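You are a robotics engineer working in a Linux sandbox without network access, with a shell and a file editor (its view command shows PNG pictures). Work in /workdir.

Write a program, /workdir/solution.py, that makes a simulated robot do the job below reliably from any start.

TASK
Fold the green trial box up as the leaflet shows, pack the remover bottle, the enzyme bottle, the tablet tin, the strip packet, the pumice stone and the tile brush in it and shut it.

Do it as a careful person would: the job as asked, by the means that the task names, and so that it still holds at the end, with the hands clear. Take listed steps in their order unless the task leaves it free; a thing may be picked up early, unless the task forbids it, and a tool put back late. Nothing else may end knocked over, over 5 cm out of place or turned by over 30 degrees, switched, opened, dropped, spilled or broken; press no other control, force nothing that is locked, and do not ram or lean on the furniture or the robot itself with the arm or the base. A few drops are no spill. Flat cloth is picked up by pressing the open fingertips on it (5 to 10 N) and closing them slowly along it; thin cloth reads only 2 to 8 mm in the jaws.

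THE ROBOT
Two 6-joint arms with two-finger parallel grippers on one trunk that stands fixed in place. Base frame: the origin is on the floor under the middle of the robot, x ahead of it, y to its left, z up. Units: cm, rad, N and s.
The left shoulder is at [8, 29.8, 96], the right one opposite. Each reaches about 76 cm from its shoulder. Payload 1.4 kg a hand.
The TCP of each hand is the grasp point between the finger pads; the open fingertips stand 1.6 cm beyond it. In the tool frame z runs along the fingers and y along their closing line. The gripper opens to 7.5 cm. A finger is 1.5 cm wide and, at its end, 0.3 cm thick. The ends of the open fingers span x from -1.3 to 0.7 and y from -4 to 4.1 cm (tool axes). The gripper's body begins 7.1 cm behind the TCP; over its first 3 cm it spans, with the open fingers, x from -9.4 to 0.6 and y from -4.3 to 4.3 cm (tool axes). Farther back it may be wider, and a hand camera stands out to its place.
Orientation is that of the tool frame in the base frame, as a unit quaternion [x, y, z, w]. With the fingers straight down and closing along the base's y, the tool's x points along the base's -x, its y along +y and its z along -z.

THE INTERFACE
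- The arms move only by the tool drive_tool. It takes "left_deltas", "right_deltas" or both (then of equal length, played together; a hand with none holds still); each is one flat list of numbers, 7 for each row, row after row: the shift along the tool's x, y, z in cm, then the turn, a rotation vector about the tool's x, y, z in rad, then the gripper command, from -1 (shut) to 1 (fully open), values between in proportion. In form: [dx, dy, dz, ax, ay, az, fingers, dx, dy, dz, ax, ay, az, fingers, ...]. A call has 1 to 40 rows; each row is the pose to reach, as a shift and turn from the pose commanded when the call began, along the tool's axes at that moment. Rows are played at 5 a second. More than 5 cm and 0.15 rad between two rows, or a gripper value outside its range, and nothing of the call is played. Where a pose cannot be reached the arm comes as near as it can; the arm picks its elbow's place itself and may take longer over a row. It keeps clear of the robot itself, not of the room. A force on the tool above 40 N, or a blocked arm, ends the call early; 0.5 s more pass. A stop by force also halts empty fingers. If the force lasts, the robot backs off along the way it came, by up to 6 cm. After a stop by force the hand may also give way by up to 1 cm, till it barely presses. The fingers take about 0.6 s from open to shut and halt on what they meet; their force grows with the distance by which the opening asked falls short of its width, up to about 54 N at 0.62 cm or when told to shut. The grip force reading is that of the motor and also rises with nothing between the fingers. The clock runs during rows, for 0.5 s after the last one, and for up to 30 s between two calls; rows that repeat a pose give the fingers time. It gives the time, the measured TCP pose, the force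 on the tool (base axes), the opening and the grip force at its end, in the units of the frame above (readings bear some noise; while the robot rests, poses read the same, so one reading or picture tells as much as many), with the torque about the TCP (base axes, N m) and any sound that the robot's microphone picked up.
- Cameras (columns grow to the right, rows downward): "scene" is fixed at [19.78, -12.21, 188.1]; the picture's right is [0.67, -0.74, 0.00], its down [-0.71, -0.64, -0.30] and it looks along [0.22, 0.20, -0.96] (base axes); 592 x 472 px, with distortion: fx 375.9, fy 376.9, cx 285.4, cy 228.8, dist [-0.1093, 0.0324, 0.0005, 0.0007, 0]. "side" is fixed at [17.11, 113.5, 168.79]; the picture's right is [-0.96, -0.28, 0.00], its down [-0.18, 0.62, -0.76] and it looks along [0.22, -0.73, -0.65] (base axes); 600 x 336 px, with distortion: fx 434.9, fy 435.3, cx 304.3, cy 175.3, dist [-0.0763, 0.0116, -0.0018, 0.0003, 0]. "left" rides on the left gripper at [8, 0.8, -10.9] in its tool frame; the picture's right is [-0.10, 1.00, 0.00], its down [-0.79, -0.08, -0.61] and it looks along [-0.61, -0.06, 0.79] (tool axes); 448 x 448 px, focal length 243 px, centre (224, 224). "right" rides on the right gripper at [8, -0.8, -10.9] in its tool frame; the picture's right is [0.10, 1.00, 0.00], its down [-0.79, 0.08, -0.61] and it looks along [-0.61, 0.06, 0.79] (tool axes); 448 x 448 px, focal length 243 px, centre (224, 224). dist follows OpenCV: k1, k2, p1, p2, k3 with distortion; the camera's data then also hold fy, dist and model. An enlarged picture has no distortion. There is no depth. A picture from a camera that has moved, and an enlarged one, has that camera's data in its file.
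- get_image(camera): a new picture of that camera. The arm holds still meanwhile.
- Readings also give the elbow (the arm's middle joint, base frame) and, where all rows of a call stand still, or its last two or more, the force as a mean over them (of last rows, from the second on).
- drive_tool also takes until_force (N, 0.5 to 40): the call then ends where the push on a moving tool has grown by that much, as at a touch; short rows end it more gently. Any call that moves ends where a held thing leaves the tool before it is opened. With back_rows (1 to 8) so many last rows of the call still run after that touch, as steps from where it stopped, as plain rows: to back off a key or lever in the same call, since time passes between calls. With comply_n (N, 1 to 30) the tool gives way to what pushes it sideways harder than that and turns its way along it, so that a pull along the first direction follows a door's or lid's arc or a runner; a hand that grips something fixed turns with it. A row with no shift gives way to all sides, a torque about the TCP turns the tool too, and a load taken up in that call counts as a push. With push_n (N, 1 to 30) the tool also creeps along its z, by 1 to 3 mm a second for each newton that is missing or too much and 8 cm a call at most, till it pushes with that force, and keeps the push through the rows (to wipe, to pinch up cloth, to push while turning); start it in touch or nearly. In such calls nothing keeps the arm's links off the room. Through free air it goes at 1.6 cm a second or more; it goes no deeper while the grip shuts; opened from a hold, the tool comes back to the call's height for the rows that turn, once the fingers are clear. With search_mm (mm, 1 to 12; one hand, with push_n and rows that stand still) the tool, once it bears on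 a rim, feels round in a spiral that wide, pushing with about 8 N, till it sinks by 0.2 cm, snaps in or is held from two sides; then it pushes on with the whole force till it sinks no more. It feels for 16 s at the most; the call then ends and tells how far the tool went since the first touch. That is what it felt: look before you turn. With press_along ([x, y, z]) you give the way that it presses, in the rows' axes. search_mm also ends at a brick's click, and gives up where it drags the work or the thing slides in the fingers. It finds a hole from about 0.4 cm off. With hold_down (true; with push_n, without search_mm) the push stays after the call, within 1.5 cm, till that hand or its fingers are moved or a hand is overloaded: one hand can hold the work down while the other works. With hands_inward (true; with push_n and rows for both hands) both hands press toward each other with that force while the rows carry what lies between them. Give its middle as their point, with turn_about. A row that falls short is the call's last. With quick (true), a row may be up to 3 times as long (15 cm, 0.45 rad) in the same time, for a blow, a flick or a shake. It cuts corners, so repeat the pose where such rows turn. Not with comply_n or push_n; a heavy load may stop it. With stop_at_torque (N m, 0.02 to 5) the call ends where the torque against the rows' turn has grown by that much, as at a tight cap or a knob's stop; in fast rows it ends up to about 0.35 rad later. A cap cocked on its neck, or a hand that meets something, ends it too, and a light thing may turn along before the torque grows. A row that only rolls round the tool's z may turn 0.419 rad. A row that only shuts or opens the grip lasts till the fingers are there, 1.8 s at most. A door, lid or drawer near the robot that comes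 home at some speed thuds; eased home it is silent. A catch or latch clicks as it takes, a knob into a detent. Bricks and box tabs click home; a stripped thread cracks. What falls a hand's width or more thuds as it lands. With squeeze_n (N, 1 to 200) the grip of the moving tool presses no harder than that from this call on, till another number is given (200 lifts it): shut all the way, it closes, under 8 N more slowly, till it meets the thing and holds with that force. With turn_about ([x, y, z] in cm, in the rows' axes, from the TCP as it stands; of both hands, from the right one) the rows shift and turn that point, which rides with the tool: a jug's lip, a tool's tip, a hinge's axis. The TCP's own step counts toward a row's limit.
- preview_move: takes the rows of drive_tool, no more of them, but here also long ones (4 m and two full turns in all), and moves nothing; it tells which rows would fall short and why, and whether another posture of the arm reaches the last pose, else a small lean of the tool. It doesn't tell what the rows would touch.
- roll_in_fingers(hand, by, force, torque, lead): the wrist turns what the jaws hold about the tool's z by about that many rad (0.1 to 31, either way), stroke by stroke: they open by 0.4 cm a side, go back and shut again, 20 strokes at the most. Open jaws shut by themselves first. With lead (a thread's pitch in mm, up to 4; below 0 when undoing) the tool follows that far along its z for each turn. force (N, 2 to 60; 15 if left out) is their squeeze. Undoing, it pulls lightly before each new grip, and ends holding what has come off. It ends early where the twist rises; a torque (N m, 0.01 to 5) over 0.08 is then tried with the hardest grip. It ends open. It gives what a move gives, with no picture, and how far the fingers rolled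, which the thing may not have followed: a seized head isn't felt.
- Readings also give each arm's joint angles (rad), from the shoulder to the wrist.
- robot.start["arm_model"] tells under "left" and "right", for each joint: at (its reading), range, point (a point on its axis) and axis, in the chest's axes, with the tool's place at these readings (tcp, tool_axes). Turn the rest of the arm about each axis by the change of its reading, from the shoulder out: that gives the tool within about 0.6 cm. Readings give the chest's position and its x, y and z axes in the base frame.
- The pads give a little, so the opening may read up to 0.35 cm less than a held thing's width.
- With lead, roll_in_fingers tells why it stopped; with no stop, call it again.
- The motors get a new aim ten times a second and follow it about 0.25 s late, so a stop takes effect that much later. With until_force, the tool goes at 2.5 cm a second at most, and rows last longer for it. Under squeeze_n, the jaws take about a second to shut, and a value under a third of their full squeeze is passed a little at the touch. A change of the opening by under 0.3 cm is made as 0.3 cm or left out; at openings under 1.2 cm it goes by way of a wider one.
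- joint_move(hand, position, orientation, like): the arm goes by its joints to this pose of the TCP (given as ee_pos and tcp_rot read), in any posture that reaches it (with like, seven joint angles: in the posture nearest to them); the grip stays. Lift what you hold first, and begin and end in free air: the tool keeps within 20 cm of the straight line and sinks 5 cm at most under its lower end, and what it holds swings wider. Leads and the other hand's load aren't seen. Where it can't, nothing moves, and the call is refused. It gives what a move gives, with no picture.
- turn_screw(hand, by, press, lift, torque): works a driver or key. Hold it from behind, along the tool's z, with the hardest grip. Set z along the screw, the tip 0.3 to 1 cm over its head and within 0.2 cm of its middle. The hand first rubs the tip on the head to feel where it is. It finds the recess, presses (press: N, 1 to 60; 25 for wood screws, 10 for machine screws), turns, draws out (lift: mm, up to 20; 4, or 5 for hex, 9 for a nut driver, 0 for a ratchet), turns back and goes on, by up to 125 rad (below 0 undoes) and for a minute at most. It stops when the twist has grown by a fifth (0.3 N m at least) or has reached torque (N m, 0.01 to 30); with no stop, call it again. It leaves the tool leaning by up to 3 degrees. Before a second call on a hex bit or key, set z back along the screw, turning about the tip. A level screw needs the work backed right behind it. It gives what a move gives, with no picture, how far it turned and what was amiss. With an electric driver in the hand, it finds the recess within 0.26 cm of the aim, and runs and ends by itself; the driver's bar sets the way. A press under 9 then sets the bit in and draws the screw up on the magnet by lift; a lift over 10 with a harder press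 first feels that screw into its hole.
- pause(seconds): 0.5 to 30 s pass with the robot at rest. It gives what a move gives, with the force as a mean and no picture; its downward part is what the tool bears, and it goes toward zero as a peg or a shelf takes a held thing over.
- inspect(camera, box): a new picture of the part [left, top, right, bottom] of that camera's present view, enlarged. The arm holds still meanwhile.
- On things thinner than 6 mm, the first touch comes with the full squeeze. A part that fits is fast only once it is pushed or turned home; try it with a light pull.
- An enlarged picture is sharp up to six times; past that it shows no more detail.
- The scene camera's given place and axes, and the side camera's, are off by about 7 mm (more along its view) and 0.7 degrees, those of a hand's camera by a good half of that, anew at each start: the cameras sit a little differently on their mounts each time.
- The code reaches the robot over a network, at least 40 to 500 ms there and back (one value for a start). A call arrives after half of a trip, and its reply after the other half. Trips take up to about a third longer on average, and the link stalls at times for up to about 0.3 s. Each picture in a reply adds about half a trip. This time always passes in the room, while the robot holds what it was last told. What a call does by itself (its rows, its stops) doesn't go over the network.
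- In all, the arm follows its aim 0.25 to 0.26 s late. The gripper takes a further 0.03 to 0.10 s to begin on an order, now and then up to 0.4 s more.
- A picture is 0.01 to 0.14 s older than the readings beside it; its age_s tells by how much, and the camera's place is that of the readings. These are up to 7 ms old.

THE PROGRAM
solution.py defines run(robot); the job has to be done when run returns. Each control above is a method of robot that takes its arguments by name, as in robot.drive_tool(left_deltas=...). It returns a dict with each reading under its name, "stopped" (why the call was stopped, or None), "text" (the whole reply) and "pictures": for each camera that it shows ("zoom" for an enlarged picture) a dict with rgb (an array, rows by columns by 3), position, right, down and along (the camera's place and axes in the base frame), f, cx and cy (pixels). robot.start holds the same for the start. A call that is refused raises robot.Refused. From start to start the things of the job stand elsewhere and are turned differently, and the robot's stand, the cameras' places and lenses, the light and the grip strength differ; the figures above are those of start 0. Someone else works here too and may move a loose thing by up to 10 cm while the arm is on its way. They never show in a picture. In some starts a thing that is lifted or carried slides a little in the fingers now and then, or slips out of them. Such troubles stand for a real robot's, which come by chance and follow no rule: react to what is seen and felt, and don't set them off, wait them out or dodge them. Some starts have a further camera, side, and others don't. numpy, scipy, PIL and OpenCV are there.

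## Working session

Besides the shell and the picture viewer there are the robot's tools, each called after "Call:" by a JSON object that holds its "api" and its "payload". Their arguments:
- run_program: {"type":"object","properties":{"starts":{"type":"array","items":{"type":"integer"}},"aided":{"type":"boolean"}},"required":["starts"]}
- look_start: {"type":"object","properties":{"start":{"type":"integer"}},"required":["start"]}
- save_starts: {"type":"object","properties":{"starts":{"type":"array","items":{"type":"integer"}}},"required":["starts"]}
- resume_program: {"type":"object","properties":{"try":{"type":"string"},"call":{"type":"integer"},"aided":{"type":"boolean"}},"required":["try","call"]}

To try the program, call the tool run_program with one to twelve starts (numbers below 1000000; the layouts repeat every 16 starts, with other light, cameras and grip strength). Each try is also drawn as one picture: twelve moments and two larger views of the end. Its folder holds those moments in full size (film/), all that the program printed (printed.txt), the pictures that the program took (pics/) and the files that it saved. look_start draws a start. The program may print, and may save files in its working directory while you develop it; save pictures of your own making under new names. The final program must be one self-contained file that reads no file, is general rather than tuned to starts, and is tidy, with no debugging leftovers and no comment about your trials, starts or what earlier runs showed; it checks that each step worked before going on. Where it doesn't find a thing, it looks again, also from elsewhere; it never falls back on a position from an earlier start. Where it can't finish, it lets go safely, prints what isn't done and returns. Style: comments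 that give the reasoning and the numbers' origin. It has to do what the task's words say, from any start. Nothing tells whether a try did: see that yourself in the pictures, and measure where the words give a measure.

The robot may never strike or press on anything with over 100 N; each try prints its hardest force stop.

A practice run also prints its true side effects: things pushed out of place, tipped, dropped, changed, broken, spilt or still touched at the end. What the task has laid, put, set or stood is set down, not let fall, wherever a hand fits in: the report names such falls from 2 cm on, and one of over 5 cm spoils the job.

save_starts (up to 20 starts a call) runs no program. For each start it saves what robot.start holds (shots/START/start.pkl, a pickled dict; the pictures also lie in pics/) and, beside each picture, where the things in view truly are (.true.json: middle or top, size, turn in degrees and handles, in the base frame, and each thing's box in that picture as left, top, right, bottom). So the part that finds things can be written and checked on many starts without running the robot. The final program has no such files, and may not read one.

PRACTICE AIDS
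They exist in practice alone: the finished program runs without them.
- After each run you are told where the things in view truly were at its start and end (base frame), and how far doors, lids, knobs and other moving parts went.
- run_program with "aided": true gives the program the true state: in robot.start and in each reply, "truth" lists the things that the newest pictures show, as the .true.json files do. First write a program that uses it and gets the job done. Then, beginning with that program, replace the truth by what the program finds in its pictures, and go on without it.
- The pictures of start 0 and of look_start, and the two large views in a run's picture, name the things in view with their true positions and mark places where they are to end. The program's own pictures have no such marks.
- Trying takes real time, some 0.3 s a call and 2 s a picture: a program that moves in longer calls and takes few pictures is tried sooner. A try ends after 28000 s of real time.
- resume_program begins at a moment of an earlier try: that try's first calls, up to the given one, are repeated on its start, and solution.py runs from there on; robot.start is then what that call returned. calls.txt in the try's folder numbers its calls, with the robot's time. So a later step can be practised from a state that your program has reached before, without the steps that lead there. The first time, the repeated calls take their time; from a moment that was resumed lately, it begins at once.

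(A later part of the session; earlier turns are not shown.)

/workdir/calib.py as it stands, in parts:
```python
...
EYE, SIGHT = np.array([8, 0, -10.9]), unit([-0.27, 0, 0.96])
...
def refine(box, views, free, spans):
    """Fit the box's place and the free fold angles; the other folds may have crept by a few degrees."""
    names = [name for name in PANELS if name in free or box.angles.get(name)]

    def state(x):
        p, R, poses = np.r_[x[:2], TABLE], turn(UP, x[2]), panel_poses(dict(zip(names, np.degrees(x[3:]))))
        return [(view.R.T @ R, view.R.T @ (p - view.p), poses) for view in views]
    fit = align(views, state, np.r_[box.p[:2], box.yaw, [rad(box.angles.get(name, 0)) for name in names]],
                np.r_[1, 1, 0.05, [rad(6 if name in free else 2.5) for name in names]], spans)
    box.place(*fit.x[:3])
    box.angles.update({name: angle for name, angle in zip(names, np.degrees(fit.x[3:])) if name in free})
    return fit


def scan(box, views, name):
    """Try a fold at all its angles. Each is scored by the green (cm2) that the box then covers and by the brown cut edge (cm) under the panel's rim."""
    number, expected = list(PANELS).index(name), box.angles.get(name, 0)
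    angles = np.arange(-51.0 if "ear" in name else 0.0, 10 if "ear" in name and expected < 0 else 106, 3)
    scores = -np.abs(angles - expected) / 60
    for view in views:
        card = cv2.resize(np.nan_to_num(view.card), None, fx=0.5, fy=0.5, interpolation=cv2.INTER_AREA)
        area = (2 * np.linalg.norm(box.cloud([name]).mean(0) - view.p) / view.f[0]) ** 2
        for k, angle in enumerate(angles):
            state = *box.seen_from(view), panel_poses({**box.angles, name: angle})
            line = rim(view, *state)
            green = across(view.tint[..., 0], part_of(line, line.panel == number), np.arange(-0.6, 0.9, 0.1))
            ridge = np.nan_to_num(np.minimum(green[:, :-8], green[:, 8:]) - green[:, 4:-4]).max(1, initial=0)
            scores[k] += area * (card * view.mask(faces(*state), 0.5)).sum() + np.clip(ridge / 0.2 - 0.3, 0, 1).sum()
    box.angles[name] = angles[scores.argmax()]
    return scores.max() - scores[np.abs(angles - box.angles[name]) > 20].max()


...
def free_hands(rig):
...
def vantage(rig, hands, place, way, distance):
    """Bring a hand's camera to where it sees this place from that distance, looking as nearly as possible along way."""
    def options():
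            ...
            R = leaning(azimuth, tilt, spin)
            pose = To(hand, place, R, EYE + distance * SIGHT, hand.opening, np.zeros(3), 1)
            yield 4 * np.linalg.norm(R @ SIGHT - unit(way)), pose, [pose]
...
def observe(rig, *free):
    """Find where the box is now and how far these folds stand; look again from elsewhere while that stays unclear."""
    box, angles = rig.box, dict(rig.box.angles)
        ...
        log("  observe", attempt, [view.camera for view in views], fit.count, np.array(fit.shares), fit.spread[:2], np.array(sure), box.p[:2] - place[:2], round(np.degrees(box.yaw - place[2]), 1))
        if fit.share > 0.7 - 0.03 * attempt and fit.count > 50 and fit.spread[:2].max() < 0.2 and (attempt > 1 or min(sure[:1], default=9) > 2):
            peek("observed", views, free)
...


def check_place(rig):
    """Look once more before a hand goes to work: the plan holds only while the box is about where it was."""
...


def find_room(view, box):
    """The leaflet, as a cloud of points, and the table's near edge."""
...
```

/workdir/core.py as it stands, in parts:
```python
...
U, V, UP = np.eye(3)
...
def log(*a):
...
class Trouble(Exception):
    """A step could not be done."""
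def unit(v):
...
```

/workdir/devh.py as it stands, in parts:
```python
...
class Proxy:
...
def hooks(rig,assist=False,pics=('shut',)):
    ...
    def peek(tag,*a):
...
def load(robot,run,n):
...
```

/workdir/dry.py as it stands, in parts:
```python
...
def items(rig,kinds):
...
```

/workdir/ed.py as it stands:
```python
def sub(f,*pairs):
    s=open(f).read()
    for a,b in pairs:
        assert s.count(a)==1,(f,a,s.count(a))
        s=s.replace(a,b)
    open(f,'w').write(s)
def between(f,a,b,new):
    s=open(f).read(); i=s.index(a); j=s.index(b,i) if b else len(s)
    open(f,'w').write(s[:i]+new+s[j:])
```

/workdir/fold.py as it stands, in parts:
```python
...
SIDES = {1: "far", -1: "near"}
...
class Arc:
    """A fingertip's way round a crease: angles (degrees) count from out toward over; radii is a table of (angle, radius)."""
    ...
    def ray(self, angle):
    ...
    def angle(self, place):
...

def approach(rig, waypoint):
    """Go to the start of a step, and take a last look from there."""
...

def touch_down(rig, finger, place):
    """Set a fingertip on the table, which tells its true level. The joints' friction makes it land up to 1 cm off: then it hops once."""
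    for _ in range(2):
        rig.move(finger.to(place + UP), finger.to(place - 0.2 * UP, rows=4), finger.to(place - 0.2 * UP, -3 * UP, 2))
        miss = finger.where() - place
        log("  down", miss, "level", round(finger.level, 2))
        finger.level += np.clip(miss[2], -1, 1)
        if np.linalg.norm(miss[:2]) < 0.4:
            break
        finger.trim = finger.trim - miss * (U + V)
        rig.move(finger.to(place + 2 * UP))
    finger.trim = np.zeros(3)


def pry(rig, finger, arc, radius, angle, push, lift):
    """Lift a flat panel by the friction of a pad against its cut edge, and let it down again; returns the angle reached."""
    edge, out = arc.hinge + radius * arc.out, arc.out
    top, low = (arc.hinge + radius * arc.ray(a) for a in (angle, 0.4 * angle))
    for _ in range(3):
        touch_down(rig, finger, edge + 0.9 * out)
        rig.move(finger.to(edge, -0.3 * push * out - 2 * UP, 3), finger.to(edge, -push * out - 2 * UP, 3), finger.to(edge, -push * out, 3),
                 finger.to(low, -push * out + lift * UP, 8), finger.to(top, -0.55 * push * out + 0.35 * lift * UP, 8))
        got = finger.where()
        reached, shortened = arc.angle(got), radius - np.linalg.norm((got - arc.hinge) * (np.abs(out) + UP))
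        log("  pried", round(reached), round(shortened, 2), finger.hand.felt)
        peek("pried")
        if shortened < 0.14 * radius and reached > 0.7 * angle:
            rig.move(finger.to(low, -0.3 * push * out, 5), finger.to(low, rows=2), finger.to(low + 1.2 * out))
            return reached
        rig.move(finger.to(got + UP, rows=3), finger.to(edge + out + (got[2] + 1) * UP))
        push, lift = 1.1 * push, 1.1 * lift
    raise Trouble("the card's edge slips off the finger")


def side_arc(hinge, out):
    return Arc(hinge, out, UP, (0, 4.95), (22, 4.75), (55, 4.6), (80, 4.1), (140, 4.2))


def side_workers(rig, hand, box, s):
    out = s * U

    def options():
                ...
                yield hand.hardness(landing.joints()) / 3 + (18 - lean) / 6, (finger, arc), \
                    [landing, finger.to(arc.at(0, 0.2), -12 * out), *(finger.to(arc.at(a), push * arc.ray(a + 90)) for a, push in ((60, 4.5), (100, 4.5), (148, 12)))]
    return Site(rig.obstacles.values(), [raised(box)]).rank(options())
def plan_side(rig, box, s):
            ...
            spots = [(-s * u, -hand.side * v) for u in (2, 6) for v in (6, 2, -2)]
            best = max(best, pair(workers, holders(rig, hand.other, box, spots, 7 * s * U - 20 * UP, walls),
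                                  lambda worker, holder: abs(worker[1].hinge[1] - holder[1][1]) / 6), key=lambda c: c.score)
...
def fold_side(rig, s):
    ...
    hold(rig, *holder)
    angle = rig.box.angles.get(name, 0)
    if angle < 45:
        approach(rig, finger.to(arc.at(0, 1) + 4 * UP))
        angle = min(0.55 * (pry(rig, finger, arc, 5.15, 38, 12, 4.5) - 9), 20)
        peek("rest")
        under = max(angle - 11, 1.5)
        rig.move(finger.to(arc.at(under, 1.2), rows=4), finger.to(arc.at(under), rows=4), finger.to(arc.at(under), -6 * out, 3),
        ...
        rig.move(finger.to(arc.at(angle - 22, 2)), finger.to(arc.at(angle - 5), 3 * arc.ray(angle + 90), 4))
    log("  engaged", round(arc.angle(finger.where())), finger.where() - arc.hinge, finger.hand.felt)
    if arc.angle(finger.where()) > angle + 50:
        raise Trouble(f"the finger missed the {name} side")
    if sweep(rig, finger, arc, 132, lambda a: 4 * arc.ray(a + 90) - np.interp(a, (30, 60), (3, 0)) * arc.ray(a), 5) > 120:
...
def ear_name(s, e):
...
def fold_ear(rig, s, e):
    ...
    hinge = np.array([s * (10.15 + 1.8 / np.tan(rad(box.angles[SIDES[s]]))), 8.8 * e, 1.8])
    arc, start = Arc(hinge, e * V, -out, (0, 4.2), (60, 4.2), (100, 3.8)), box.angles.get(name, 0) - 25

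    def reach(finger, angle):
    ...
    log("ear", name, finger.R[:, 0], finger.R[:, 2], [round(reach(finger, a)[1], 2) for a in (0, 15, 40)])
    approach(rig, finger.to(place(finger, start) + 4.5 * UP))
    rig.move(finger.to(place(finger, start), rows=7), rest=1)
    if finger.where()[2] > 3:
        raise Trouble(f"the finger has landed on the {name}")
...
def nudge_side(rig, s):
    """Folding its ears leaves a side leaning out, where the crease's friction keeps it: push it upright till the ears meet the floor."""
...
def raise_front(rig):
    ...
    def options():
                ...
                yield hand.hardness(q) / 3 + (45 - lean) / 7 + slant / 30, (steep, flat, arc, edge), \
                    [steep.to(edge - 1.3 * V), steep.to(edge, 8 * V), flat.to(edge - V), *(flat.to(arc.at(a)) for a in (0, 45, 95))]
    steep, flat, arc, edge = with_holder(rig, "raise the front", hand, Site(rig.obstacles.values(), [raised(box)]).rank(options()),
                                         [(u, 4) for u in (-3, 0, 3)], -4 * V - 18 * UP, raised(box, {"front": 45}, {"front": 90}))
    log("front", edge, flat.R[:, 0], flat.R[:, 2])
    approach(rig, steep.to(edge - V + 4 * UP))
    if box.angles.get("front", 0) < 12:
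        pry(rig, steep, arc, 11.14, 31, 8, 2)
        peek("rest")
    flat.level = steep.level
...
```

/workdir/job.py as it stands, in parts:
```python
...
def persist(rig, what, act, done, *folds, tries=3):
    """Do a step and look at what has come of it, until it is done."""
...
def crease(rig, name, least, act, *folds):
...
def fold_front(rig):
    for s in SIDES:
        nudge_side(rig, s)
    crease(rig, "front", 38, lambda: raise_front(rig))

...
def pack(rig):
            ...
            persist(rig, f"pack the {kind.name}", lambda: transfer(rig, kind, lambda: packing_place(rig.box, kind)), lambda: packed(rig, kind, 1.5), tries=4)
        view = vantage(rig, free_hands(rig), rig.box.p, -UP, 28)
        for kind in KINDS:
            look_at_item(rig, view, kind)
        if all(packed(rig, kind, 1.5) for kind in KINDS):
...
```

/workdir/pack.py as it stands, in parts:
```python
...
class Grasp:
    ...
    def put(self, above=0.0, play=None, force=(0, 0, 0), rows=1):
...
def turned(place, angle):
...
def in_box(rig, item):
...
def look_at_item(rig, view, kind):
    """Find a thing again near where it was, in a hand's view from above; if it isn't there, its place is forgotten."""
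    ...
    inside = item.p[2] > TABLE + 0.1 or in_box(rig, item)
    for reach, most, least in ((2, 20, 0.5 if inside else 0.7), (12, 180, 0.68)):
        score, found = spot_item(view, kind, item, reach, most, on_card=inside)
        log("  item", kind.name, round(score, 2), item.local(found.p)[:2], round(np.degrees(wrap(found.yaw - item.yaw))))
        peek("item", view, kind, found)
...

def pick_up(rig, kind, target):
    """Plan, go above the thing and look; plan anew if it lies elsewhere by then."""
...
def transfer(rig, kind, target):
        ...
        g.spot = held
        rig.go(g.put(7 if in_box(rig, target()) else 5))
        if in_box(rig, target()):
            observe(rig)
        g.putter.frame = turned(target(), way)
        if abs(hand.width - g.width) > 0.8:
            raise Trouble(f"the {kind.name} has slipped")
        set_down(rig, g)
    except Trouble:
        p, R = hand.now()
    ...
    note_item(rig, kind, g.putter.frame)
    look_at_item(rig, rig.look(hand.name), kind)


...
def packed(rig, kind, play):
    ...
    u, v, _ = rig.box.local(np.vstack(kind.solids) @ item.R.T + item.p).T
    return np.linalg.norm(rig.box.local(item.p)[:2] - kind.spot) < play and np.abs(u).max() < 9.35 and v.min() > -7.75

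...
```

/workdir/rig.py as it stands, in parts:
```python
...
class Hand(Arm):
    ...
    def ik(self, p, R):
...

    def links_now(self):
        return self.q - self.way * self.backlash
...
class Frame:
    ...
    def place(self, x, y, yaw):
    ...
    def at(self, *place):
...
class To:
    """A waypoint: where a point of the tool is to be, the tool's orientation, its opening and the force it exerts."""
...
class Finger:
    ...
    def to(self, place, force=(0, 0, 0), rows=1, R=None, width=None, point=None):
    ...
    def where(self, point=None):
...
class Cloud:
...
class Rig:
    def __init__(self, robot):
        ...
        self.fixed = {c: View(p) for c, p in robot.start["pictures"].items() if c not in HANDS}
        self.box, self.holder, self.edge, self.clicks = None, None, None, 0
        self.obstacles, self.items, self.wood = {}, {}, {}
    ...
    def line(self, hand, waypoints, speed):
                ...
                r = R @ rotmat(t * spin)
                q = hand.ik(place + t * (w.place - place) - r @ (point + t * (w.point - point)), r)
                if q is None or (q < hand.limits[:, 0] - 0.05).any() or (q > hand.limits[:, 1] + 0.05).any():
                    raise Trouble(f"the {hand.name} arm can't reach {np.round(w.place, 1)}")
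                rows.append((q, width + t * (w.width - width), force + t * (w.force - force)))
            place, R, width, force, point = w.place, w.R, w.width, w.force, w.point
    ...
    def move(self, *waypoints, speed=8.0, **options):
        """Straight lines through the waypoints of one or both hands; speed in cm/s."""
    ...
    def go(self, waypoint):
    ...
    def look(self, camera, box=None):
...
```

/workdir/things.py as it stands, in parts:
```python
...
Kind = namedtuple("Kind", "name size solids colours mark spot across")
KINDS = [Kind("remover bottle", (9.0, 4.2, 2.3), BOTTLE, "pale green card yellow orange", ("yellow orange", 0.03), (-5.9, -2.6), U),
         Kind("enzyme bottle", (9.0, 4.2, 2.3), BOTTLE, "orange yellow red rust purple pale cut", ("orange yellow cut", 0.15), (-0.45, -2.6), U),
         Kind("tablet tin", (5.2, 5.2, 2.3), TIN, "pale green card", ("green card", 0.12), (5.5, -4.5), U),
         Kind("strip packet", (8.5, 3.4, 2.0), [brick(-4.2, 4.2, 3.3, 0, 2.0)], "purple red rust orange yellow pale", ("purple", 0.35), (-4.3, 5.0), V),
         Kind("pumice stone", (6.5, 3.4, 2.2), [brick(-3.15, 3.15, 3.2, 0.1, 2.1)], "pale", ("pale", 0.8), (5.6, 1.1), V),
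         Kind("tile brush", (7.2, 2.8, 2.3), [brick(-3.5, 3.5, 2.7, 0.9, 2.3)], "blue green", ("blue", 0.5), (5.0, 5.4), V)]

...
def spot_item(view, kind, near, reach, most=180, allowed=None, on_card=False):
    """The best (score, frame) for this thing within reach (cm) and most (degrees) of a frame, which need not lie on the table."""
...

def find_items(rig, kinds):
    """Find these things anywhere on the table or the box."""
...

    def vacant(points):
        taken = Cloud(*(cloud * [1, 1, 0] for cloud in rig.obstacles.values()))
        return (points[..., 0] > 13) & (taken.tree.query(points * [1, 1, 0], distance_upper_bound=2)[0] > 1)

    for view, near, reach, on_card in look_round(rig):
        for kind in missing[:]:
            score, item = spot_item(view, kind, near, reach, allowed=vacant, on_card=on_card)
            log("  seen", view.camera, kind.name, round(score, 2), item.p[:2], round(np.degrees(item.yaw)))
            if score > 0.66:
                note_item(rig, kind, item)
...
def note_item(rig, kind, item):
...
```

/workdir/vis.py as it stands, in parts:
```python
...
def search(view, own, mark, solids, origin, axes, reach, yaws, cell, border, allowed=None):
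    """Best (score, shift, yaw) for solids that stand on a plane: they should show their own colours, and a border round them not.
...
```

```bash
cd /workdir; python3 - <<'E'
from ed import *
between('fold.py','def approach(','def touch_down(','''def approach(rig, waypoint, *folds):
    """Go to the start of a step and take a last look from there: the plan holds only while the box is about where it was."""
    rig.go(waypoint)
    posture = waypoint.hand.goal
    if observe(rig, *folds) > 2.5:
        raise Trouble("the box has been moved")
    if not np.array_equal(posture, waypoint.hand.goal):
        rig.go(waypoint)


''')
between('fold.py','def pry(','def side_arc(','''def pry(rig, finger, arc, radius, angle, push, lift):
    """Lift a flat panel by a fingertip's friction on its cut edge, and let it down again; returns the angle reached."""
    out = arc.out

    def edge(share, push=0.0, lift=0.0, rows=1, beyond=0.0):
        return finger.to(arc.hinge + (radius + beyond) * arc.ray(share * angle), lift * UP - push * out, rows)

    def stroke(push, *then):
        touch_down(rig, finger, arc.hinge + (radius + 0.9) * out)
        rig.move(edge(0, 0.3 * push, -4, 3), edge(0, push, -4, 3), edge(0, push, 0, 3), edge(0.4, push, lift, 8), *then)

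    for hard in push * np.array([1.45, 1.6, 1.7]):
        stroke(hard, edge(0.65, 0.92 * hard, lift, 6), edge(0.65, 0.92 * hard, lift, 2), edge(0.65, rows=5, beyond=1.2))
        peek("cracked")
        stroke(push, edge(1, 0.55 * push, 0.35 * lift, 8))
        got = finger.where()
        reached, resistance = arc.angle(got), finger.hand.felt @ rig.box.R @ out
        log("  pried", round(reached), round(resistance, 1))
        peek("pried")
        if 0.7 * angle < reached < 85 and resistance > 0.22 * push:
            rig.move(edge(0.4, 0.3 * push, 0, 5), edge(0.4, rows=2), edge(0.4, beyond=1.2))
            return reached
        rig.move(finger.to(got + UP, rows=3), finger.to(arc.hinge + (radius + 1) * out + (got[2] + 1) * UP))
    raise Trouble("the card's edge slips off the finger")


''')
sub('fold.py',("finger.to(arc.at(0, 0.2), -12 * out), *(","finger.to(arc.at(0, 0.2), -12 * out), finger.to(arc.at(20, 0.3), 5 * UP - 15 * out),\n                     *("),
("spots, 7 * s * U - 20 * UP, walls)","spots, 8 * s * U - 21 * UP, walls)"),
("        angle = min(0.55 * (pry(rig, finger, arc, 5.15, 38, 12, 4.5) - 9), 20)\n        peek(\"rest\")\n",
 "        if angle < 20:\n            angle = min(0.55 * (pry(rig, finger, arc, 5.15, 38, 11, 5) - 9), 20)\n            peek(\"rest\")\n"),
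("        raise Trouble(f\"the finger missed the {name} side\")","        rig.box.angles[name] = 0\n        raise Trouble(f\"the finger missed the {name} side\")"),
("""    arc, start = Arc(hinge, e * V, -out, (0, 4.2), (60, 4.2), (100, 3.8)), box.angles.get(name, 0) - 25
""","""    arc, start = Arc(hinge, e * V, -out, (0, 4.2), (60, 4.2), (100, 3.8)), box.angles.get(name, 0) - 24
"""),
("""    approach(rig, finger.to(place(finger, start) + 4.5 * UP))
    rig.move(finger.to(place(finger, start), rows=7), rest=1)
""","""    approach(rig, finger.to(place(finger, start) + 4.5 * UP), name)
    start = box.angles[name] - 24
    rig.move(finger.to(place(finger, start) + 4.5 * UP), finger.to(place(finger, start), rows=7), rest=1)
"""),
("-4 * V - 18 * UP, raised","-6 * V - 20 * UP, raised"),
("""    approach(rig, steep.to(edge - V + 4 * UP))
    if box.angles.get("front", 0) < 12:
        pry(rig, steep, arc, 11.14, 31, 8, 2)
""","""    approach(rig, steep.to(edge - V + 4 * UP), "front")
    if box.angles["front"] < 16:
        pry(rig, steep, arc, 11.14, 37, 8, 2.5)
"""),
("[steep.to(edge - 1.3 * V), steep.to(edge, 8 * V),","[steep.to(edge - 1.3 * V), steep.to(edge, 12 * V),"))
between('calib.py','def check_place(','def find_room(','')
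sub('calib.py',('''    angles = np.arange(-51.0 if "ear" in name else 0.0, 10 if "ear" in name and expected < 0 else 106, 3)
    scores = -np.abs(angles - expected) / 60
''','''    least, most = (-51, 10 if expected < 5 else 97) if name.endswith(" ear") else (0, 82 if name == "flap" else 97)
    angles = np.arange(least, most, 3.0)
    scores = -np.abs(angles - expected) / 20
'''),
("fit.spread[:2].max() < 0.2 and","fit.spread[:2].max() < 0.3 and"),
("pose = To(hand, place, R, EYE + distance * SIGHT, hand.opening, np.zeros(3), 1)","pose = To(hand, place, R, EYE + distance * SIGHT, 7.5 if hand.load is None else hand.opening, np.zeros(3), 1)"))
sub('rig.py',('''                q = hand.ik(place + t * (w.place - place) - r @ (point + t * (w.point - point)), r)
                if q is None or (q < hand.limits[:, 0] - 0.05).any() or (q > hand.limits[:, 1] + 0.05).any():
                    raise Trouble(f"the {hand.name} arm can't reach {np.round(w.place, 1)}")
''','''                q = hand.reach(place + t * (w.place - place) - r @ (point + t * (w.point - point)), r)
'''),
('''    def links_now(self):''','''    def reach(self, p, R):
        """Joint angles for a pose on a line; it may be missed by 1 cm of reach or by 0.1 rad at a stop."""
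        for short in (0, 0.5, 1):
            q = self.ik(p - short * unit(p - self.points[1]), R)
            if q is not None and np.abs(np.clip(q, *self.limits.T) - q).max() < 0.1:
                return q
        raise Trouble(f"the {self.name} arm can't reach {np.round(p, 1)}")

    def links_now(self):'''))
sub('things.py',('("purple", 0.35), (-4.3, 5.0)','("purple red rust", 0.2), (-4.3, 5.3)'),("(-5.9, -2.6)","(-5.9, -2.3)"),("(-0.45, -2.6)","(-0.45, -2.3)"),("(5.5, -4.5)","(5.5, -4.2)"),("(5.6, 1.1)","(5.6, 1.4)"),("(5.0, 5.4)","(5.0, 5.7)"),
('''
    def vacant(points):
        taken = Cloud(*(cloud * [1, 1, 0] for cloud in rig.obstacles.values()))
        return (points[..., 0] > 13) & (taken.tree.query(points * [1, 1, 0], distance_upper_bound=2)[0] > 1)

''',''),
("allowed=vacant, on_card=on_card)","allowed=vacancy(rig), on_card=on_card)"),
("            if score > 0.66:","            if score > (0.5 if on_card else 0.66):"),
("def find_items(",'''def vacancy(rig):
    """A test for places that no known thing takes up."""
    taken = Cloud(*(cloud * [1, 1, 0] for cloud in rig.obstacles.values()))
    return lambda points: (points[..., 0] > 13) & (taken.tree.query(points * [1, 1, 0], distance_upper_bound=2)[0] > 1)


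def find_items('''))
sub('pack.py',('''    for reach, most, least in ((2, 20, 0.5 if inside else 0.7), (12, 180, 0.68)):
        score, found = spot_item(view, kind, item, reach, most, on_card=inside)
''','''    for reach, most, least in ((2, 20, 0.35 if inside else 0.7), (12, 180, 0.55 if inside else 0.68)):
        score, found = spot_item(view, kind, item, reach, most, vacancy(rig) if reach > 2 else None, inside)
'''),
("def pick_up(",'''def confirm(rig, view, kind):
    """See that a thing still lies where it was put, if need be from right above it."""
    item = rig.items[kind.name]
    if not (view and look_at_item(rig, view, kind)):
        note_item(rig, kind, item)
        for view in filter(None, [vantage(rig, free_hands(rig), item.p, -UP, 26)]):
            look_at_item(rig, view, kind)


def pick_up('''),
('''        rig.go(g.put(7 if in_box(rig, target()) else 5))
        if in_box(rig, target()):
            observe(rig)
        g.putter.frame = turned(target(), way)
''','''        rig.go(g.put(7 if in_box(rig, target()) else 5))
        if in_box(rig, target()):
            posture, shift = hand.goal, observe(rig)
            g.putter.frame = turned(target(), way)
            if shift > 1.5 or not np.array_equal(posture, hand.goal):
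                approach(rig, g.put(7))
                g.putter.frame = turned(target(), way)
'''),
("    look_at_item(rig, rig.look(hand.name), kind)\n","    confirm(rig, rig.look(hand.name), kind)\n"),
("np.abs(u).max() < 9.35 and v.min() > -7.75","np.abs(u).max() < 9.45 and v.min() > -7.85"))
sub('job.py',("rig.box.p, -UP, 28)\n        for kind in KINDS:\n            look_at_item(rig, view, kind)","rig.box.p, -UP, 35)\n        for kind in KINDS:\n            confirm(rig, view, kind)"),
("""    for s in SIDES:
        nudge_side(rig, s)
""","""    for s, name in SIDES.items():
        rig.box.angles[name] = min(rig.box.angles[name], 85)
        persist(rig, f"right the {name} side", lambda: nudge_side(rig, s), lambda: rig.box.angles[name] > 85)
"""))
E
grep -n "check_place" *.py
cat > solution.py <<'E'
import sys; sys.path.insert(0,'/workdir')
from devh import *
@guard
def run(robot):
    rig=load(robot,'062_start11',86); hooks(rig)
    crease(rig,'near',80,lambda: fold_side(rig,-1), ear_name(-1,1), ear_name(-1,-1))
E
cat dry.py | head -50
```

```text
"""dry run of the job against a robot that is always where it is told to be: dry.py START [all]"""
import os,sys,pickle,time,glob; N=int(sys.argv[1]); os.chdir('/workdir'); sys.path.insert(0,'/workdir')
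from tr import truth; T=truth(N)
os.makedirs(f'/tmp/dry/{N}',exist_ok=True); os.chdir(f'/tmp/dry/{N}')
import devh; from devh import *
import calib,things,pack as packm
S=pickle.load(open(f'/workdir/shots/{N}/start.pkl','rb'))
class Fake:
    start=S; Refused=KeyError
    def reply(s,**k): return {**{a:b for a,b in S.items() if a not in('arm_model','pictures')},'pictures':{}}
    drive_tool=pause=joint_move=reply
    def get_image(s,camera,**k): return {'pictures':{camera:S['pictures'][camera]}}
    inspect=get_image
Rig.read=lambda s,r: None
play0=Rig.play
def p(s,*a,**k):
    play0(s,*a,**k); f=sys._getframe(); names={}
    while f: names[f.f_code.co_name]=f; f=f.f_back
    least=0.88 if 'take_wall' in names else 0.2
    for n in('pick_up','transfer'):
        if n in names and 'g' in names[n].f_locals: least=names[n].f_locals['g'].width
    if 'roll_over' in names: s.clicks=2
    for h in s.hands.values(): h.felt=-h.force[:3]
    for h in s.hands.values():
        h.q=h.goal+h.way*h.backlash; h.width=max(h.opening,least); b=h.body_now(); g=mutual_gap(b,h.other.body_now())
        if h in a[0] and (b.slack<0 or g<1): say('DRY tight',h.name,round(b.slack,1),round(g,1),list(names)[1:4])
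Rig.play=p
import __main__
def stub(f,g): f.__code__=g.__code__; f.__defaults__=g.__defaults__; f.__globals__['M']=__main__
def cal(rig,hand):
    for f in sorted(glob.glob(f'/workdir/runs/*_start{N}/st_cal.pkl')): hand.set_error(pickle.load(open(f,'rb'))['hands'][hand.name]['error'])
def items(rig,kinds):
    t=T['green trial box']; rig.first=Frame(*rig.box.p[:2],rig.box.yaw),Frame(*t['centre'][:2],rad(t['yaw']))
    for k in kinds: note_item(rig,k,mine(rig,T[k.name]))
stub(calib.observe,lambda rig,*free:0); stub(calib.survey,lambda rig,hand:M.cal(rig,hand)); stub(things.find_items,lambda rig,kinds:M.items(rig,kinds))
stub(packm.look_at_item,lambda rig,view,kind:True); devh.save=lambda rig:None
t=time.time(); guard(lambda r:play(Rig(Proxy(r))))(Fake())
L=open('log.txt').read().splitlines()
if len(sys.argv)>2: print('\n'.join(l[:200] for l in L if not l.startswith(('  ','STEP'))))
else:
    print(N,' '.join((l.split()[-3][:5]+':' if float(l.split()[-1])<1 or float(l.split()[-2])<-4 else '')+('%s/%s'%tuple(l.split()[-2:]) if float(l.split()[-1])<1 or float(l.split()[-2])<-4 else '.') for l in L if l.startswith('PLAN')),'%.0fs'%(time.time()-t))
    print(''.join('    '+l[:170]+'\n' for l in L if l.startswith(('EXC','DRY','FAIL','TROU','aside','first','   travel'))),end='')
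```

```bash
cd /workdir; python3 - <<'E'
from ed import *
sub('calib.py',("box.angles.update({name: angle for name,","box.angles.update({name: angle if name.endswith(\" ear\") else max(angle, 0) for name,"))
E
python3 -c "import job"
```

```text
(no output)
```

Call:
{"api": "resume_program", "payload": {"try": "062_start11", "call": 86, "aided": true}}

```text
start 11: the program ran to its end; ended at 569 s after 123 calls; force stops 0; side effects: none; picture: runs/065_start11/film.png
truly, at the start (base frame, cm): green trial box middle [52.8, 3.5, 74.1], turned 22.0 degrees; remover bottle middle [36.5, -21.3, 75.1], turned 127.0 degrees; green trial box inside top [52.7, 3.6, 74.3], turned 22.0 degrees; enzyme bottle middle [50.0, -33.0, 75.1], turned 62.0 degrees; tablet tin middle [64.7, -21.1, 75.1], turned 88.0 degrees; strip packet middle [54.2, 55.2, 75.0], turned -159.0 degrees; pumice stone middle [42.2, 53.1, 75.1], turned 152.0 degrees; tile brush middle [64.5, 31.3, 75.1], turned -6.0 degrees; green trial box lid flap middle [40.0, 34.9, 74.1], turned to 0.0 degrees (shut 90.0, open 0.0); green trial box left lid wing middle [33.0, 20.8, 74.1], turned to 0.0 degrees (shut 90.0, open 0.0); green trial box lid middle [44.0, 24.9, 74.1], turned to 0.0 degrees (shut 90.0, open 0.0); green trial box left front ear middle [45.4, -12.2, 74.1], turned to -0.0 degrees (shut 90.0, open 0.0); green trial box right lid wing middle [54.8, 29.7, 74.1], turned to 0.0 degrees (shut 90.0, open 0.0)
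truly, at the end (base frame, cm): green trial box middle [53.8, 3.1, 74.1], turned 28.0 degrees; remover bottle middle [36.7, -36.1, 75.1], turned 128.0 degrees; green trial box inside top [53.7, 3.3, 74.3], turned 28.0 degrees; enzyme bottle middle [50.0, -33.0, 75.1], turned 62.0 degrees; tablet tin middle [56.5, -41.6, 75.2], turned 18.0 degrees; strip packet middle [54.2, 55.2, 75.0], turned -159.0 degrees; pumice stone middle [42.2, 53.1, 75.1], turned 152.0 degrees; tile brush middle [64.5, 31.3, 75.1], turned -6.0 degrees; green trial box back wall middle [48.1, 13.5, 74.2], turned to 0.1 degrees (shut 90.0, open 0.0); green trial box left front ear middle [48.6, -12.2, 77.0], turned to -41.1 degrees (shut 90.0, open 0.0); green trial box left side middle [45.1, -1.6, 76.8], turned to 95.6 degrees (shut 90.0, open 0.0); green trial box right back ear middle [59.4, 19.5, 74.2], turned to 1.2 degrees (shut 90.0, open 0.0); green trial box left back ear middle [38.1, 7.1, 77.0], turned to -42.8 degrees (shut 90.0, open 0.0); green trial box front wall middle [59.4, -7.3, 74.2], turned to 0.1 degrees (shut 90.0, open 0.0); green trial box right side middle [65.0, 9.2, 74.2], turned to 0.2 degrees (shut 90.0, open 0.0); green trial box wall top middle [60.8, -9.9, 74.2], turned to -0.0 degrees (shut 90.0, open 0.0)
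truly, parts that move: green trial box lid flap turns from 90 (shut) to 0 (open) degrees: 0 at the start, 0 to 0 on the way, 0 at the end; green trial box left lid wing turns from 90 (shut) to 0 (open) degrees: 0 at the start, 0 to 0 on the way, -0 at the end; green trial box lid turns from 90 (shut) to 0 (open) degrees: 0 at the start, -0.1 to 0 on the way, -0.1 at the end; green trial box left front ear turns from 90 (shut) to 0 (open) degrees: -0 at the start, -72.7 to -0 on the way, -41.1 at the end; green trial box right lid wing turns from 90 (shut) to 0 (open) degrees: 0 at the start, 0 to 0 on the way, 0 at the end; green trial box inner wall turns from 90 (shut) to 0 (open) degrees: -0 at the start, -0 to -0 on the way, 0 at the end; green trial box wall top turns from 90 (shut) to 0 (open) degrees: -0 at the start, -0 to -0 on the way, -0 at the end; green trial box front wall turns from 90 (shut) to 0 (open) degrees: -0 at the start, -0 to 0.2 on the way, 0.1 at the end
```

```bash
cd /workdir; cut -c1-200 runs/065_start11/log.txt | grep -v "travel"
```

```text
began 15:17:22
STEP fold the near
PLAN raise the near side -4.9 1.5
side right [-10.15  -3.5   -0.  ] [ 0.21 -0.74 -0.64] [ 0.23  0.67 -0.71]
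  hold left [2. 6. 0.] [-1.01  0.45 -0.48] [ 6.97  3.08 23.11]
  observe 0 ['scene', 'right'] 208 [1. 1.] [0.06 0.08] [] [0.02 0.  ] -0.1
  [92 t233] est [52.54  3.99] 22.2 {} err [-0.   -0.01  0.15] TRUE far=0 front=-0 near=0
  down [-0.71 -0.19  0.11] level 0.0
  down [0.24 0.08 0.03] level 0.11
  [97] cracked: far=0 front=-0 near=0
  down [-0.93 -0.09 -0.01] level 0.14
  down [ 0.73 -0.1   0.28] level 0.13
  pried 107 0.1
  [103] pried: far=0 front=-0 near=0
  down [-0.45 -0.11 -0.23] level 0.41
  down [-0.16 -0.07 -0.06] level 0.18
  [109] cracked: far=0 front=-0 near=5
  down [-0.33 -0.15  0.06] level 0.12
STOP stopped in row 27 (right hand): the arm was blocked (hand on something outside); the commanded pose is now the measured one [] [('left', array([ 5.92,  3.15, 24.8 ]), np.float64(5.6), np.float64(
Trouble while trying to fold the near: stopped in row 27 (right hand): the arm was blocked (hand on something outside); the commanded pose is now the measured one
TROUBLE stopped in row 27 (right hand): the arm was blocked (hand on something outside); the commanded pose is now the measured one
realign [ -8. -18.   6. -10.   1.   5.]
realign [  1. -11.   0.  21.  27.   3.]
  observe 0 ['scene', 'left'] 228 [0.99 1.  ] [0.08 0.06] [20.67  1.33  6.18] [0.26 0.05] 0.5
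  [119 t311] est [52.8   4.04] 22.7 {'near': 8, 'nBE': -12, 'nFE': 0} err [ 0.07  0.01 -0.37] TRUE 
STEP fold the near
PLAN raise the near side -4.8 1.5
side right [-10.15  -3.5   -0.  ] [ 0.21 -0.74 -0.64] [ 0.23  0.67 -0.71]
  hold left [2. 6. 0.] [-0.95  0.31 -0.49] [ 6.24  3.01 22.6 ]
  observe 0 ['scene', 'right'] 221 [1.   0.89] [0.06 0.08] [] [-0.08 -0.01] 0.5
  [124 t328] est [52.72  4.02] 23.2 {} err [ 0.09 -0.01  0.16] TRUE far=0 front=0 near=9
  down [-0.41 -0.11  0.1 ] level 0.0
  down [0.38 0.06 0.23] level 0.1
  [129] cracked: far=0 front=-0 near=6
  down [-0.77 -0.13 -0.19] level 0.33
  down [ 0.44 -0.03  0.2 ] level 0.15
  pried 108 0.4
  [135] pried: far=0 front=-0 near=6
  down [-0.51 -0.16 -0.18] level 0.35
  down [0.3  0.01 0.19] level 0.17
  [141] cracked: far=0 front=-0 near=6
  down [-0.36 -0.12 -0.16] level 0.36
STOP stopped in row 27 (right hand): the arm was blocked (hand on something outside); the commanded pose is now the measured one [] [('left', array([ 5.52,  3.37, 24.72]), np.float64(5.8), np.float64(
Trouble while trying to fold the near: stopped in row 27 (right hand): the arm was blocked (hand on something outside); the commanded pose is now the measured one
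TROUBLE stopped in row 27 (right hand): the arm was blocked (hand on something outside); the commanded pose is now the measured one
realign [ -8. -14.  -3.  -5.  -3.  -2.]
realign [ -1. -11.  -1.  23.  27.   3.]
  observe 0 ['scene', 'left'] 240 [0.99 1.  ] [0.08 0.06] [22.24  5.5   7.45] [ 0.04 -0.1 ] 0.0
  [151 t406] est [52.76  3.92] 23.2 {'near': 11, 'nBE': -6, 'nFE': 1} err [ 0.12 -0.03 -0.81] TRUE 
STEP fold the near
PLAN raise the near side -4.8 1.5
side right [-10.15  -3.5   -0.  ] [ 0.21 -0.74 -0.64] [ 0.23  0.67 -0.71]
  hold left [2. 6. 0.] [-0.96  0.34 -0.52] [ 6.07  2.49 22.45]
  observe 0 ['scene', 'right'] 212 [1.   0.98] [0.06 0.08] [] [-0.07  0.02] 0.4
  [156 t422] est [52.69  3.94] 23.6 {} err [ 0.06  0.02 -0.4 ] TRUE far=0 front=0 near=11
  down [-0.39 -0.07  0.18] level 0.0
  [159] cracked: far=0 front=0 near=38
  down [-0.22 -0.06  0.02] level 0.18
  pried 74 2.3
  [162] pried: far=0 front=0 near=78
  down [-0.29 -0.19 -0.04] level 0.2
  [166] cracked: far=0 front=0 near=48
  down [-0.45 -0.16 -0.  ] level 0.16
  down [ 0.14  0.15 -0.  ] level 0.16
  pried 89 2.1
  [171] pried: far=0 front=0 near=88
  down [-0.31 -0.06  0.02] level 0.16
  [175] cracked: far=0 front=0 near=44
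  down [-0.6  -0.12 -0.05] level 0.17
  down [ 0.26 -0.02  0.03] level 0.13
  pried 108 -0.0
  [180] pried: far=0 front=0 near=59
Trouble while trying to fold the near: the card's edge slips off the finger
TROUBLE the card's edge slips off the finger
  observe 0 ['scene'] 197 [1.] [0.1 0.1] [44.29 12.67 10.66] [ 0.83 -0.29] 4.7
  [186 t518] est [53.51  3.65] 28.3 {'near': 60, 'nBE': 0, 'nFE': 0} err [0.01 0.05 0.28] TRUE 
STEP fold the near
PLAN raise the near side -5.3 1.8
side right [-10.15  -7.    -0.  ] [ 0.15 -0.87 -0.48] [ 0.27  0.5  -0.82]
  hold left [2. 6. 0.] [-1.25  0.34 -0.54] [ 5.46  4.25 22.36]
  observe 0 ['scene', 'right'] 172 [1. 1.] [0.08 0.08] [] [ 0.02 -0.01] 0.0
  [191 t534] est [53.54  3.64] 28.3 {} err [0.02 0.03 0.29] TRUE far=0 front=0 near=59
  engaged 72 [-1.46 -0.38  4.55] [-3.56 -2.08  0.57]
    sweep 100 more 0.0 [ 0.09 -0.43  0.49] [-4.3 -2.  -0.8]
    sweep 112 more -2.0 [ 0.14 -0.41  0.34] [-3.6 -3.6  2.1]
    sweep 123 more -2.0 [ 0.15 -0.4   0.23] [-4.3 -3.1  2.5]
    sweep 126 more -2.0 [ 0.08 -0.36  0.11] [-5.2 -3.1  3.3]
    sweep 126 more -1.1 [ 0.09 -0.4   0.13] [-5.  -3.5  3.7]
    sweep 128 more 0.5 [ 0.1  -0.45  0.13] [-3.7 -3.3  3.9]
    sweep 129 more 1.6 [ 0.09 -0.46  0.11] [-3.7 -2.9  5.4]
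    sweep 131 more 2.7 [ 0.15 -0.48  0.17] [-4.3 -3.6  6. ]
  overbent 12 142 [-0.3  -0.53  0.32] [-8.37 -6.03 13.02]
  overbent 15 153 [ 0.03 -0.49 -0.37] [-5.95 -4.21 12.74]
  [204] overbent: front=0 near=160 nBE=-76 nFE=-73
  observe 0 ['scene', 'left', 'right'] 271 [1.   1.   0.92] [0.06 0.07] [58.89  0.67 12.75] [ 0.01 -0.05] 0.1
  [209 t568] VISBAD ['near back ear'] [53.55  3.59] 28.4 {'near': 96, 'nBE': 6, 'nFE': -41} err [ 0.01 -0.02  0.4 ] TRUE far=0 front=0 near=96 nBE=-43 nFE=-41
took 654 s, cpu 9 calls,real,robot: {'drive_tool': [89.0, 585.0, 554.0], 'inspect': [8.0, 11.0, 0.0], 'get_image': [21.0, 31.0, 0.0], 'joint_move': [4.0, 5.0, 4.0], 'pause': [1.0, 14.0, 11.0]}
```

```bash
cd /workdir; python3 - <<'E'
import re,glob,numpy as np
for f in sorted(glob.glob('runs/062_start*/log.txt')):
    step=None; out=[]; cur=[]; hand=''
    for l in open(f):
        m=re.match(r'STEP fold the (far|near|front) @',l)
        if m: step=m[1]; out.append('\n   '+step+':')
        if l.startswith('  down [') and 'level' in l:
            v=[float(x) for x in re.search(r'\[(.*?)\]',l)[1].split()]; o={'far':v[0],'near':-v[0],'front':-v[1]}[step]
            cur.append('%+.1f/%+.1f'%(o,v[2]))
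        m=re.search(r'\] pried: (.*)',l)
        if m:
            a=re.search(step+r'=(-?\d+)',m[1]); out.append(' '.join(cur)+'>'+(a[1] if a else '?')); cur=[]
    s=' '.join(out).replace('\n   ','|')
    print(f.split('/')[1][9:],s[:520])
E
```

```text
0 |near: +0.7/-0.3 +0.1/+0.0>2 |near: +0.6/-0.2 +0.1/-0.0>41 |far: |far: |far: -0.5/-0.1 -0.2/-0.3>7 -0.2/-0.0>47 |front: +0.1/-0.0 -0.1/+0.0>0 |front: +0.1/-0.0>1 |front: +0.2/+0.1>24
1 |near: +0.4/-0.1 +0.2/-0.0>4 |near: +0.5/-0.1 +0.2/+0.0>47 |far: -0.2/-0.2>2 -0.2/+0.1>40 |front: +0.1/+0.0>1 +0.1/-0.0>1 +0.1/+0.1>1 |front: +0.1/+0.1>0 +0.1/-0.0>22
10 |far: -0.1/-0.1>8 -0.3/-0.0>49 |near: +0.8/-0.2 -0.4/-0.0>0 |near: +0.6/-0.1 -0.5/+0.0>0 |near: +0.5/-0.1 -0.8/+0.2>0 |near: +0.5/-0.1 -0.5/+0.1>0 |near: +1.0/+1.0 -0.9/+1.3>0
11 |near: +0.9/+0.1 -0.4/+0.2>0 |near: +0.6/+0.1 +0.1/+0.0>0 |near: +0.5/+0.1 +0.1/+0.0>0 |near: +0.5/+0.1 -0.1/+0.1>0 |near: +0.5/+0.1 -0.0/+0.1>1
13 |near: +0.5/-0.0 +0.0/+0.0>8 |near: +0.5/-0.0 +0.1/-0.0>55 |far: -0.2/-0.3>9 -0.1/-0.1>53 |front: +0.1/-0.1>2 |front: +0.1/-0.2>22
2 |far: -0.2/-0.3>9 -0.0/+0.0>68 +0.0/-0.0>63 |far: -0.3/-0.2>64 -0.3/-0.0 -0.0/-0.0>63 -0.3/-0.0>62 |far: -0.3/-0.2>64 -0.4/-0.0 +0.1/-0.0>64 -0.2/+0.0 -0.2/-0.1>63 |far: -0.2/-0.2>65 +0.0/-0.0 -0.2/-0.0>65 -0.3/-0.0 +0.1/+0.0>65 |far:
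3 |far: -0.1/-0.2>6 -0.1/-0.0>39 |near: +0.6/-0.0 +0.1/+0.0>7 |front: +0.2/+0.0>1 +0.1/-0.0>2 |front: -0.0/+0.0>27
4 |far: -0.3/-0.2>5 -0.2/+0.0>43 |near: +0.3/-0.1 +0.0/-0.0>0 |near: +0.4/-0.1 -0.1/+0.0>0 |near: +0.6/-0.1 -0.0/-0.0>0 |near: +0.4/-0.1 +0.2/-0.1>0 |near:
5 |near: +0.2/-0.3 -0.1/+0.1>7 -1.4/-0.1 -1.6/+0.2>0 |near: +0.1/-0.3>0 |near: +0.0/-0.3>0 |near: +0.1/-0.3>0 |near: +0.2/-0.3>1
6 
7 |far: -0.1/-0.1>2 -0.3/-0.0 -0.1/+0.0>39 |near: +0.7/-0.0 +0.1/+0.0>3 |near: +0.7/+0.0 -0.1/-0.1>38 |front: +0.1/-0.2>22
8 |near: +0.3/-0.3>0 |near: +0.3/-0.2 +0.3/-0.1>1 |near: +0.2/-0.2>1 |near: |near: +0.4/-0.3 +0.1/+0.0 +0.4/-0.3 -0.1/-0.0>71 |far: -0.3/-0.2>0 -0.0/-0.1>4 +0.0/+0.1>37 |front: +0.2/-0.3 -0.1/-0.1>-0 +0.0/+0.0>0 +0.1/+0.0>0 |front: +0.2/-0.3>0 +0.0/-0.0>0 +0.2/-0.0>0 |front: +0.1/-0.3>21
```

```bash
cd /workdir; python3 - <<'E'
from ed import *
between('fold.py','def touch_down(','def side_arc(','''def touch_down(rig, finger, place):
    """Set a fingertip on the table, which tells its true level. The joints' friction makes it land up to 1 cm off: then it hops once."""
    for _ in range(2):
        rig.move(finger.to(place + UP), finger.to(place - 0.2 * UP, rows=4), finger.to(place - 0.2 * UP, -3 * UP, 2))
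        miss = finger.where() - place
        log("  down", miss, "level", round(finger.level, 2))
        finger.level += np.clip(miss[2], -1, 1)
        if np.linalg.norm(miss[:2]) < 0.65:
            break
        finger.trim = -0.5 * miss * (U + V)
        rig.move(finger.to(place + 2 * UP))
    finger.trim = np.zeros(3)


def pry(rig, finger, arc, radius, angle, push, lift, ease):
    """Lift a flat panel by a fingertip's friction on its cut edge, and let it spring back; the forces are eased to that share at the top."""
    def edge(share, push=0.0, lift=0.0, rows=1, beyond=0.0):
        return finger.to(arc.hinge + (radius + beyond) * arc.ray(share * angle), lift * UP - push * arc.out, rows)

    touch_down(rig, finger, arc.hinge + (radius + (1.15, 1.15, 1.5, 0.9, 1.8)[rig.strokes % 5]) * arc.out)
    rig.strokes += 1
    rig.move(edge(0, 0.3 * push, -3, 3), edge(0, push, -3, 4), edge(0, push, -3), edge(0, push, 0, 2), edge(0.4, push, lift, 7),
             edge(1, ease * push, ease * lift, 7), edge(1, ease * push, ease * lift, 2), edge(1, rows=5, beyond=1.5))
    peek("pried")


''')
between('fold.py','    angle = rig.box.angles.get(name, 0)\n    if angle < 45:','    log("  engaged"','''    hover, rig.strokes = finger.to(arc.at(0, 1) + 5.5 * UP), 0
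    approach(rig, hover)
    while (angle := rig.box.angles.get(name, 0)) < 13:
        if rig.strokes == 6:
            raise Trouble(f"the {name} side slips off the finger")
        pry(rig, finger, arc, 5.15, 34, 16 + 0.4 * rig.strokes, 5.5, 0.85)
        approach(rig, hover, name)
    if angle < 45:
        under = angle - 11
        rig.move(finger.to(arc.at(under, 1.2), rows=4), finger.to(arc.at(under), rows=4), finger.to(arc.at(under), -6 * out, 3),
                 *(finger.to(arc.at(under + a), -push * out + 2 * UP, 3) for a, push in ((8, 7), (18, 7), (30, 4.5))))
    else:
        rig.move(finger.to(arc.at(angle - 22, 2)), finger.to(arc.at(angle - 5), 3 * arc.ray(angle + 90), 4))
''')
sub('fold.py',('''        pry(rig, steep, arc, 11.14, 37, 8, 2.5)
        peek("rest")
''','''        pry(rig, steep, arc, 11.14, 22, 12, 2.5, 0.85)
        pry(rig, steep, arc, 11.14, 37, 8, 2.5, 0.55)
'''))
sub('rig.py',("self.box, self.holder, self.edge, self.clicks = None, None, None, 0","self.box, self.holder, self.edge, self.clicks, self.strokes = None, None, None, 0, 0"))
E
python3 -c "import job"
```

```text
(no output)
```

Call:
{"api": "resume_program", "payload": {"try": "062_start11", "call": 86, "aided": true}}

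```text
start 11: the program ran to its end; ended at 287 s after 33 calls; force stops 0; side effects: none; picture: runs/066_start11/film.png
truly, at the start (base frame, cm): green trial box middle [52.8, 3.5, 74.1], turned 22.0 degrees; remover bottle middle [36.5, -21.3, 75.1], turned 127.0 degrees; green trial box inside top [52.7, 3.6, 74.3], turned 22.0 degrees; enzyme bottle middle [50.0, -33.0, 75.1], turned 62.0 degrees; tablet tin middle [64.7, -21.1, 75.1], turned 88.0 degrees; strip packet middle [54.2, 55.2, 75.0], turned -159.0 degrees; pumice stone middle [42.2, 53.1, 75.1], turned 152.0 degrees; tile brush middle [64.5, 31.3, 75.1], turned -6.0 degrees; green trial box lid flap middle [40.0, 34.9, 74.1], turned to 0.0 degrees (shut 90.0, open 0.0); green trial box left lid wing middle [33.0, 20.8, 74.1], turned to 0.0 degrees (shut 90.0, open 0.0); green trial box lid middle [44.0, 24.9, 74.1], turned to 0.0 degrees (shut 90.0, open 0.0); green trial box left front ear middle [45.4, -12.2, 74.1], turned to -0.0 degrees (shut 90.0, open 0.0); green trial box right lid wing middle [54.8, 29.7, 74.1], turned to 0.0 degrees (shut 90.0, open 0.0)
truly, at the end (base frame, cm): green trial box middle [52.8, 3.5, 74.1], turned 22.0 degrees; remover bottle middle [36.7, -36.1, 75.1], turned 128.0 degrees; green trial box inside top [52.7, 3.6, 74.3], turned 22.0 degrees; enzyme bottle middle [50.0, -33.0, 75.1], turned 62.0 degrees; tablet tin middle [56.5, -41.6, 75.2], turned 18.0 degrees; strip packet middle [54.2, 55.2, 75.0], turned -159.0 degrees; pumice stone middle [42.2, 53.1, 75.1], turned 152.0 degrees; tile brush middle [64.5, 31.3, 75.1], turned -6.0 degrees; green trial box left side middle [43.6, -0.3, 76.8], turned to 95.3 degrees (shut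 90.0, open 0.0); green trial box back wall middle [48.3, 14.4, 74.2], turned to 0.1 degrees (shut 90.0, open 0.0); green trial box left front ear middle [46.1, -11.2, 77.0], turned to -41.9 degrees (shut 90.0, open 0.0); green trial box right back ear middle [60.1, 19.2, 74.2], turned to 0.1 degrees (shut 90.0, open 0.0); green trial box left back ear middle [37.6, 9.1, 77.0], turned to -41.9 degrees (shut 90.0, open 0.0); green trial box right side middle [64.6, 8.4, 74.2], turned to 0.1 degrees (shut 90.0, open 0.0); green trial box front wall middle [57.3, -7.4, 74.2], turned to 0.0 degrees (shut 90.0, open 0.0); green trial box wall top middle [58.5, -10.2, 74.2], turned to -0.0 degrees (shut 90.0, open 0.0)
truly, parts that move: green trial box lid flap turns from 90 (shut) to 0 (open) degrees: 0 at the start, 0 to 0 on the way, 0 at the end; green trial box left lid wing turns from 90 (shut) to 0 (open) degrees: 0 at the start, 0 to 0 on the way, 0 at the end; green trial box lid turns from 90 (shut) to 0 (open) degrees: 0 at the start, -0.1 to 0 on the way, -0.1 at the end; green trial box left front ear turns from 90 (shut) to 0 (open) degrees: -0 at the start, -74.5 to -0 on the way, -41.9 at the end; green trial box right lid wing turns from 90 (shut) to 0 (open) degrees: 0 at the start, 0 to 0 on the way, 0 at the end; green trial box inner wall turns from 90 (shut) to 0 (open) degrees: -0 at the start, -0 to -0 on the way, -0 at the end; green trial box wall top turns from 90 (shut) to 0 (open) degrees: -0 at the start, -0 to -0 on the way, -0 at the end; green trial box front wall turns from 90 (shut) to 0 (open) degrees: -0 at the start, -0 to -0 on the way, 0 at the end
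```

```bash
cd /workdir; cut -c1-200 runs/066_start11/log.txt | grep -v "travel\|sweep"
```

```text
began 15:31:56
STEP fold the near
PLAN raise the near side -4.9 1.5
side right [-10.15  -3.5   -0.  ] [ 0.21 -0.74 -0.64] [ 0.23  0.67 -0.71]
  hold left [2. 6. 0.] [-1.08  0.37 -0.44] [ 6.48  3.08 23.17]
  observe 0 ['scene', 'right'] 203 [1. 1.] [0.06 0.08] [] [0.02 0.01] -0.1
  [92 t233] est [52.54  4.  ] 22.2 {} err [ 0.   -0.    0.16] TRUE far=0 front=-0 near=0
  down [-0.25 -0.11  0.22] level 0.0
  [95] pried: far=0 front=-0 near=17
  observe 0 ['scene', 'right'] 197 [1. 1.] [0.07 0.08] [8.] [ 0.03 -0.  ] 0.2
  [98 t246] est [52.57  4.  ] 22.4 {'near': 19} err [ 0.04 -0.02  0.4 ] TRUE far=0 front=-0 near=17
  engaged 43 [-3.39 -0.27  3.13] [-4.81 -3.01 -1.87]
  overbent 12 144 [-0.59 -0.43 -0.04] [-8.39 -6.29 13.  ]
  overbent 15 150 [-0.4  -0.55 -0.42] [-8.07 -6.01 13.4 ]
  [114] overbent: far=0 front=-0 near=160 nBE=-74 nFE=-74
  observe 0 ['scene', 'left', 'right'] 259 [1.   1.   0.84] [0.06 0.06] [47.2   5.69  9.92] [-0.02 -0.01] 0.1
  [119 t286] VISBAD ['near back ear'] [52.56  3.99] 22.5 {'near': 95, 'nBE': 6, 'nFE': -43} err [ 0.02 -0.02  0.5 ] TRUE far=0 front=0 near=95 nBE=-42 nFE=-42
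took 106 s, cpu 3 calls,real,robot: {'drive_tool': [23.0, 81.0, 276.0], 'inspect': [3.0, 4.0, 0.0], 'get_image': [6.0, 7.0, 0.0], 'pause': [1.0, 12.0, 11.0]}
```

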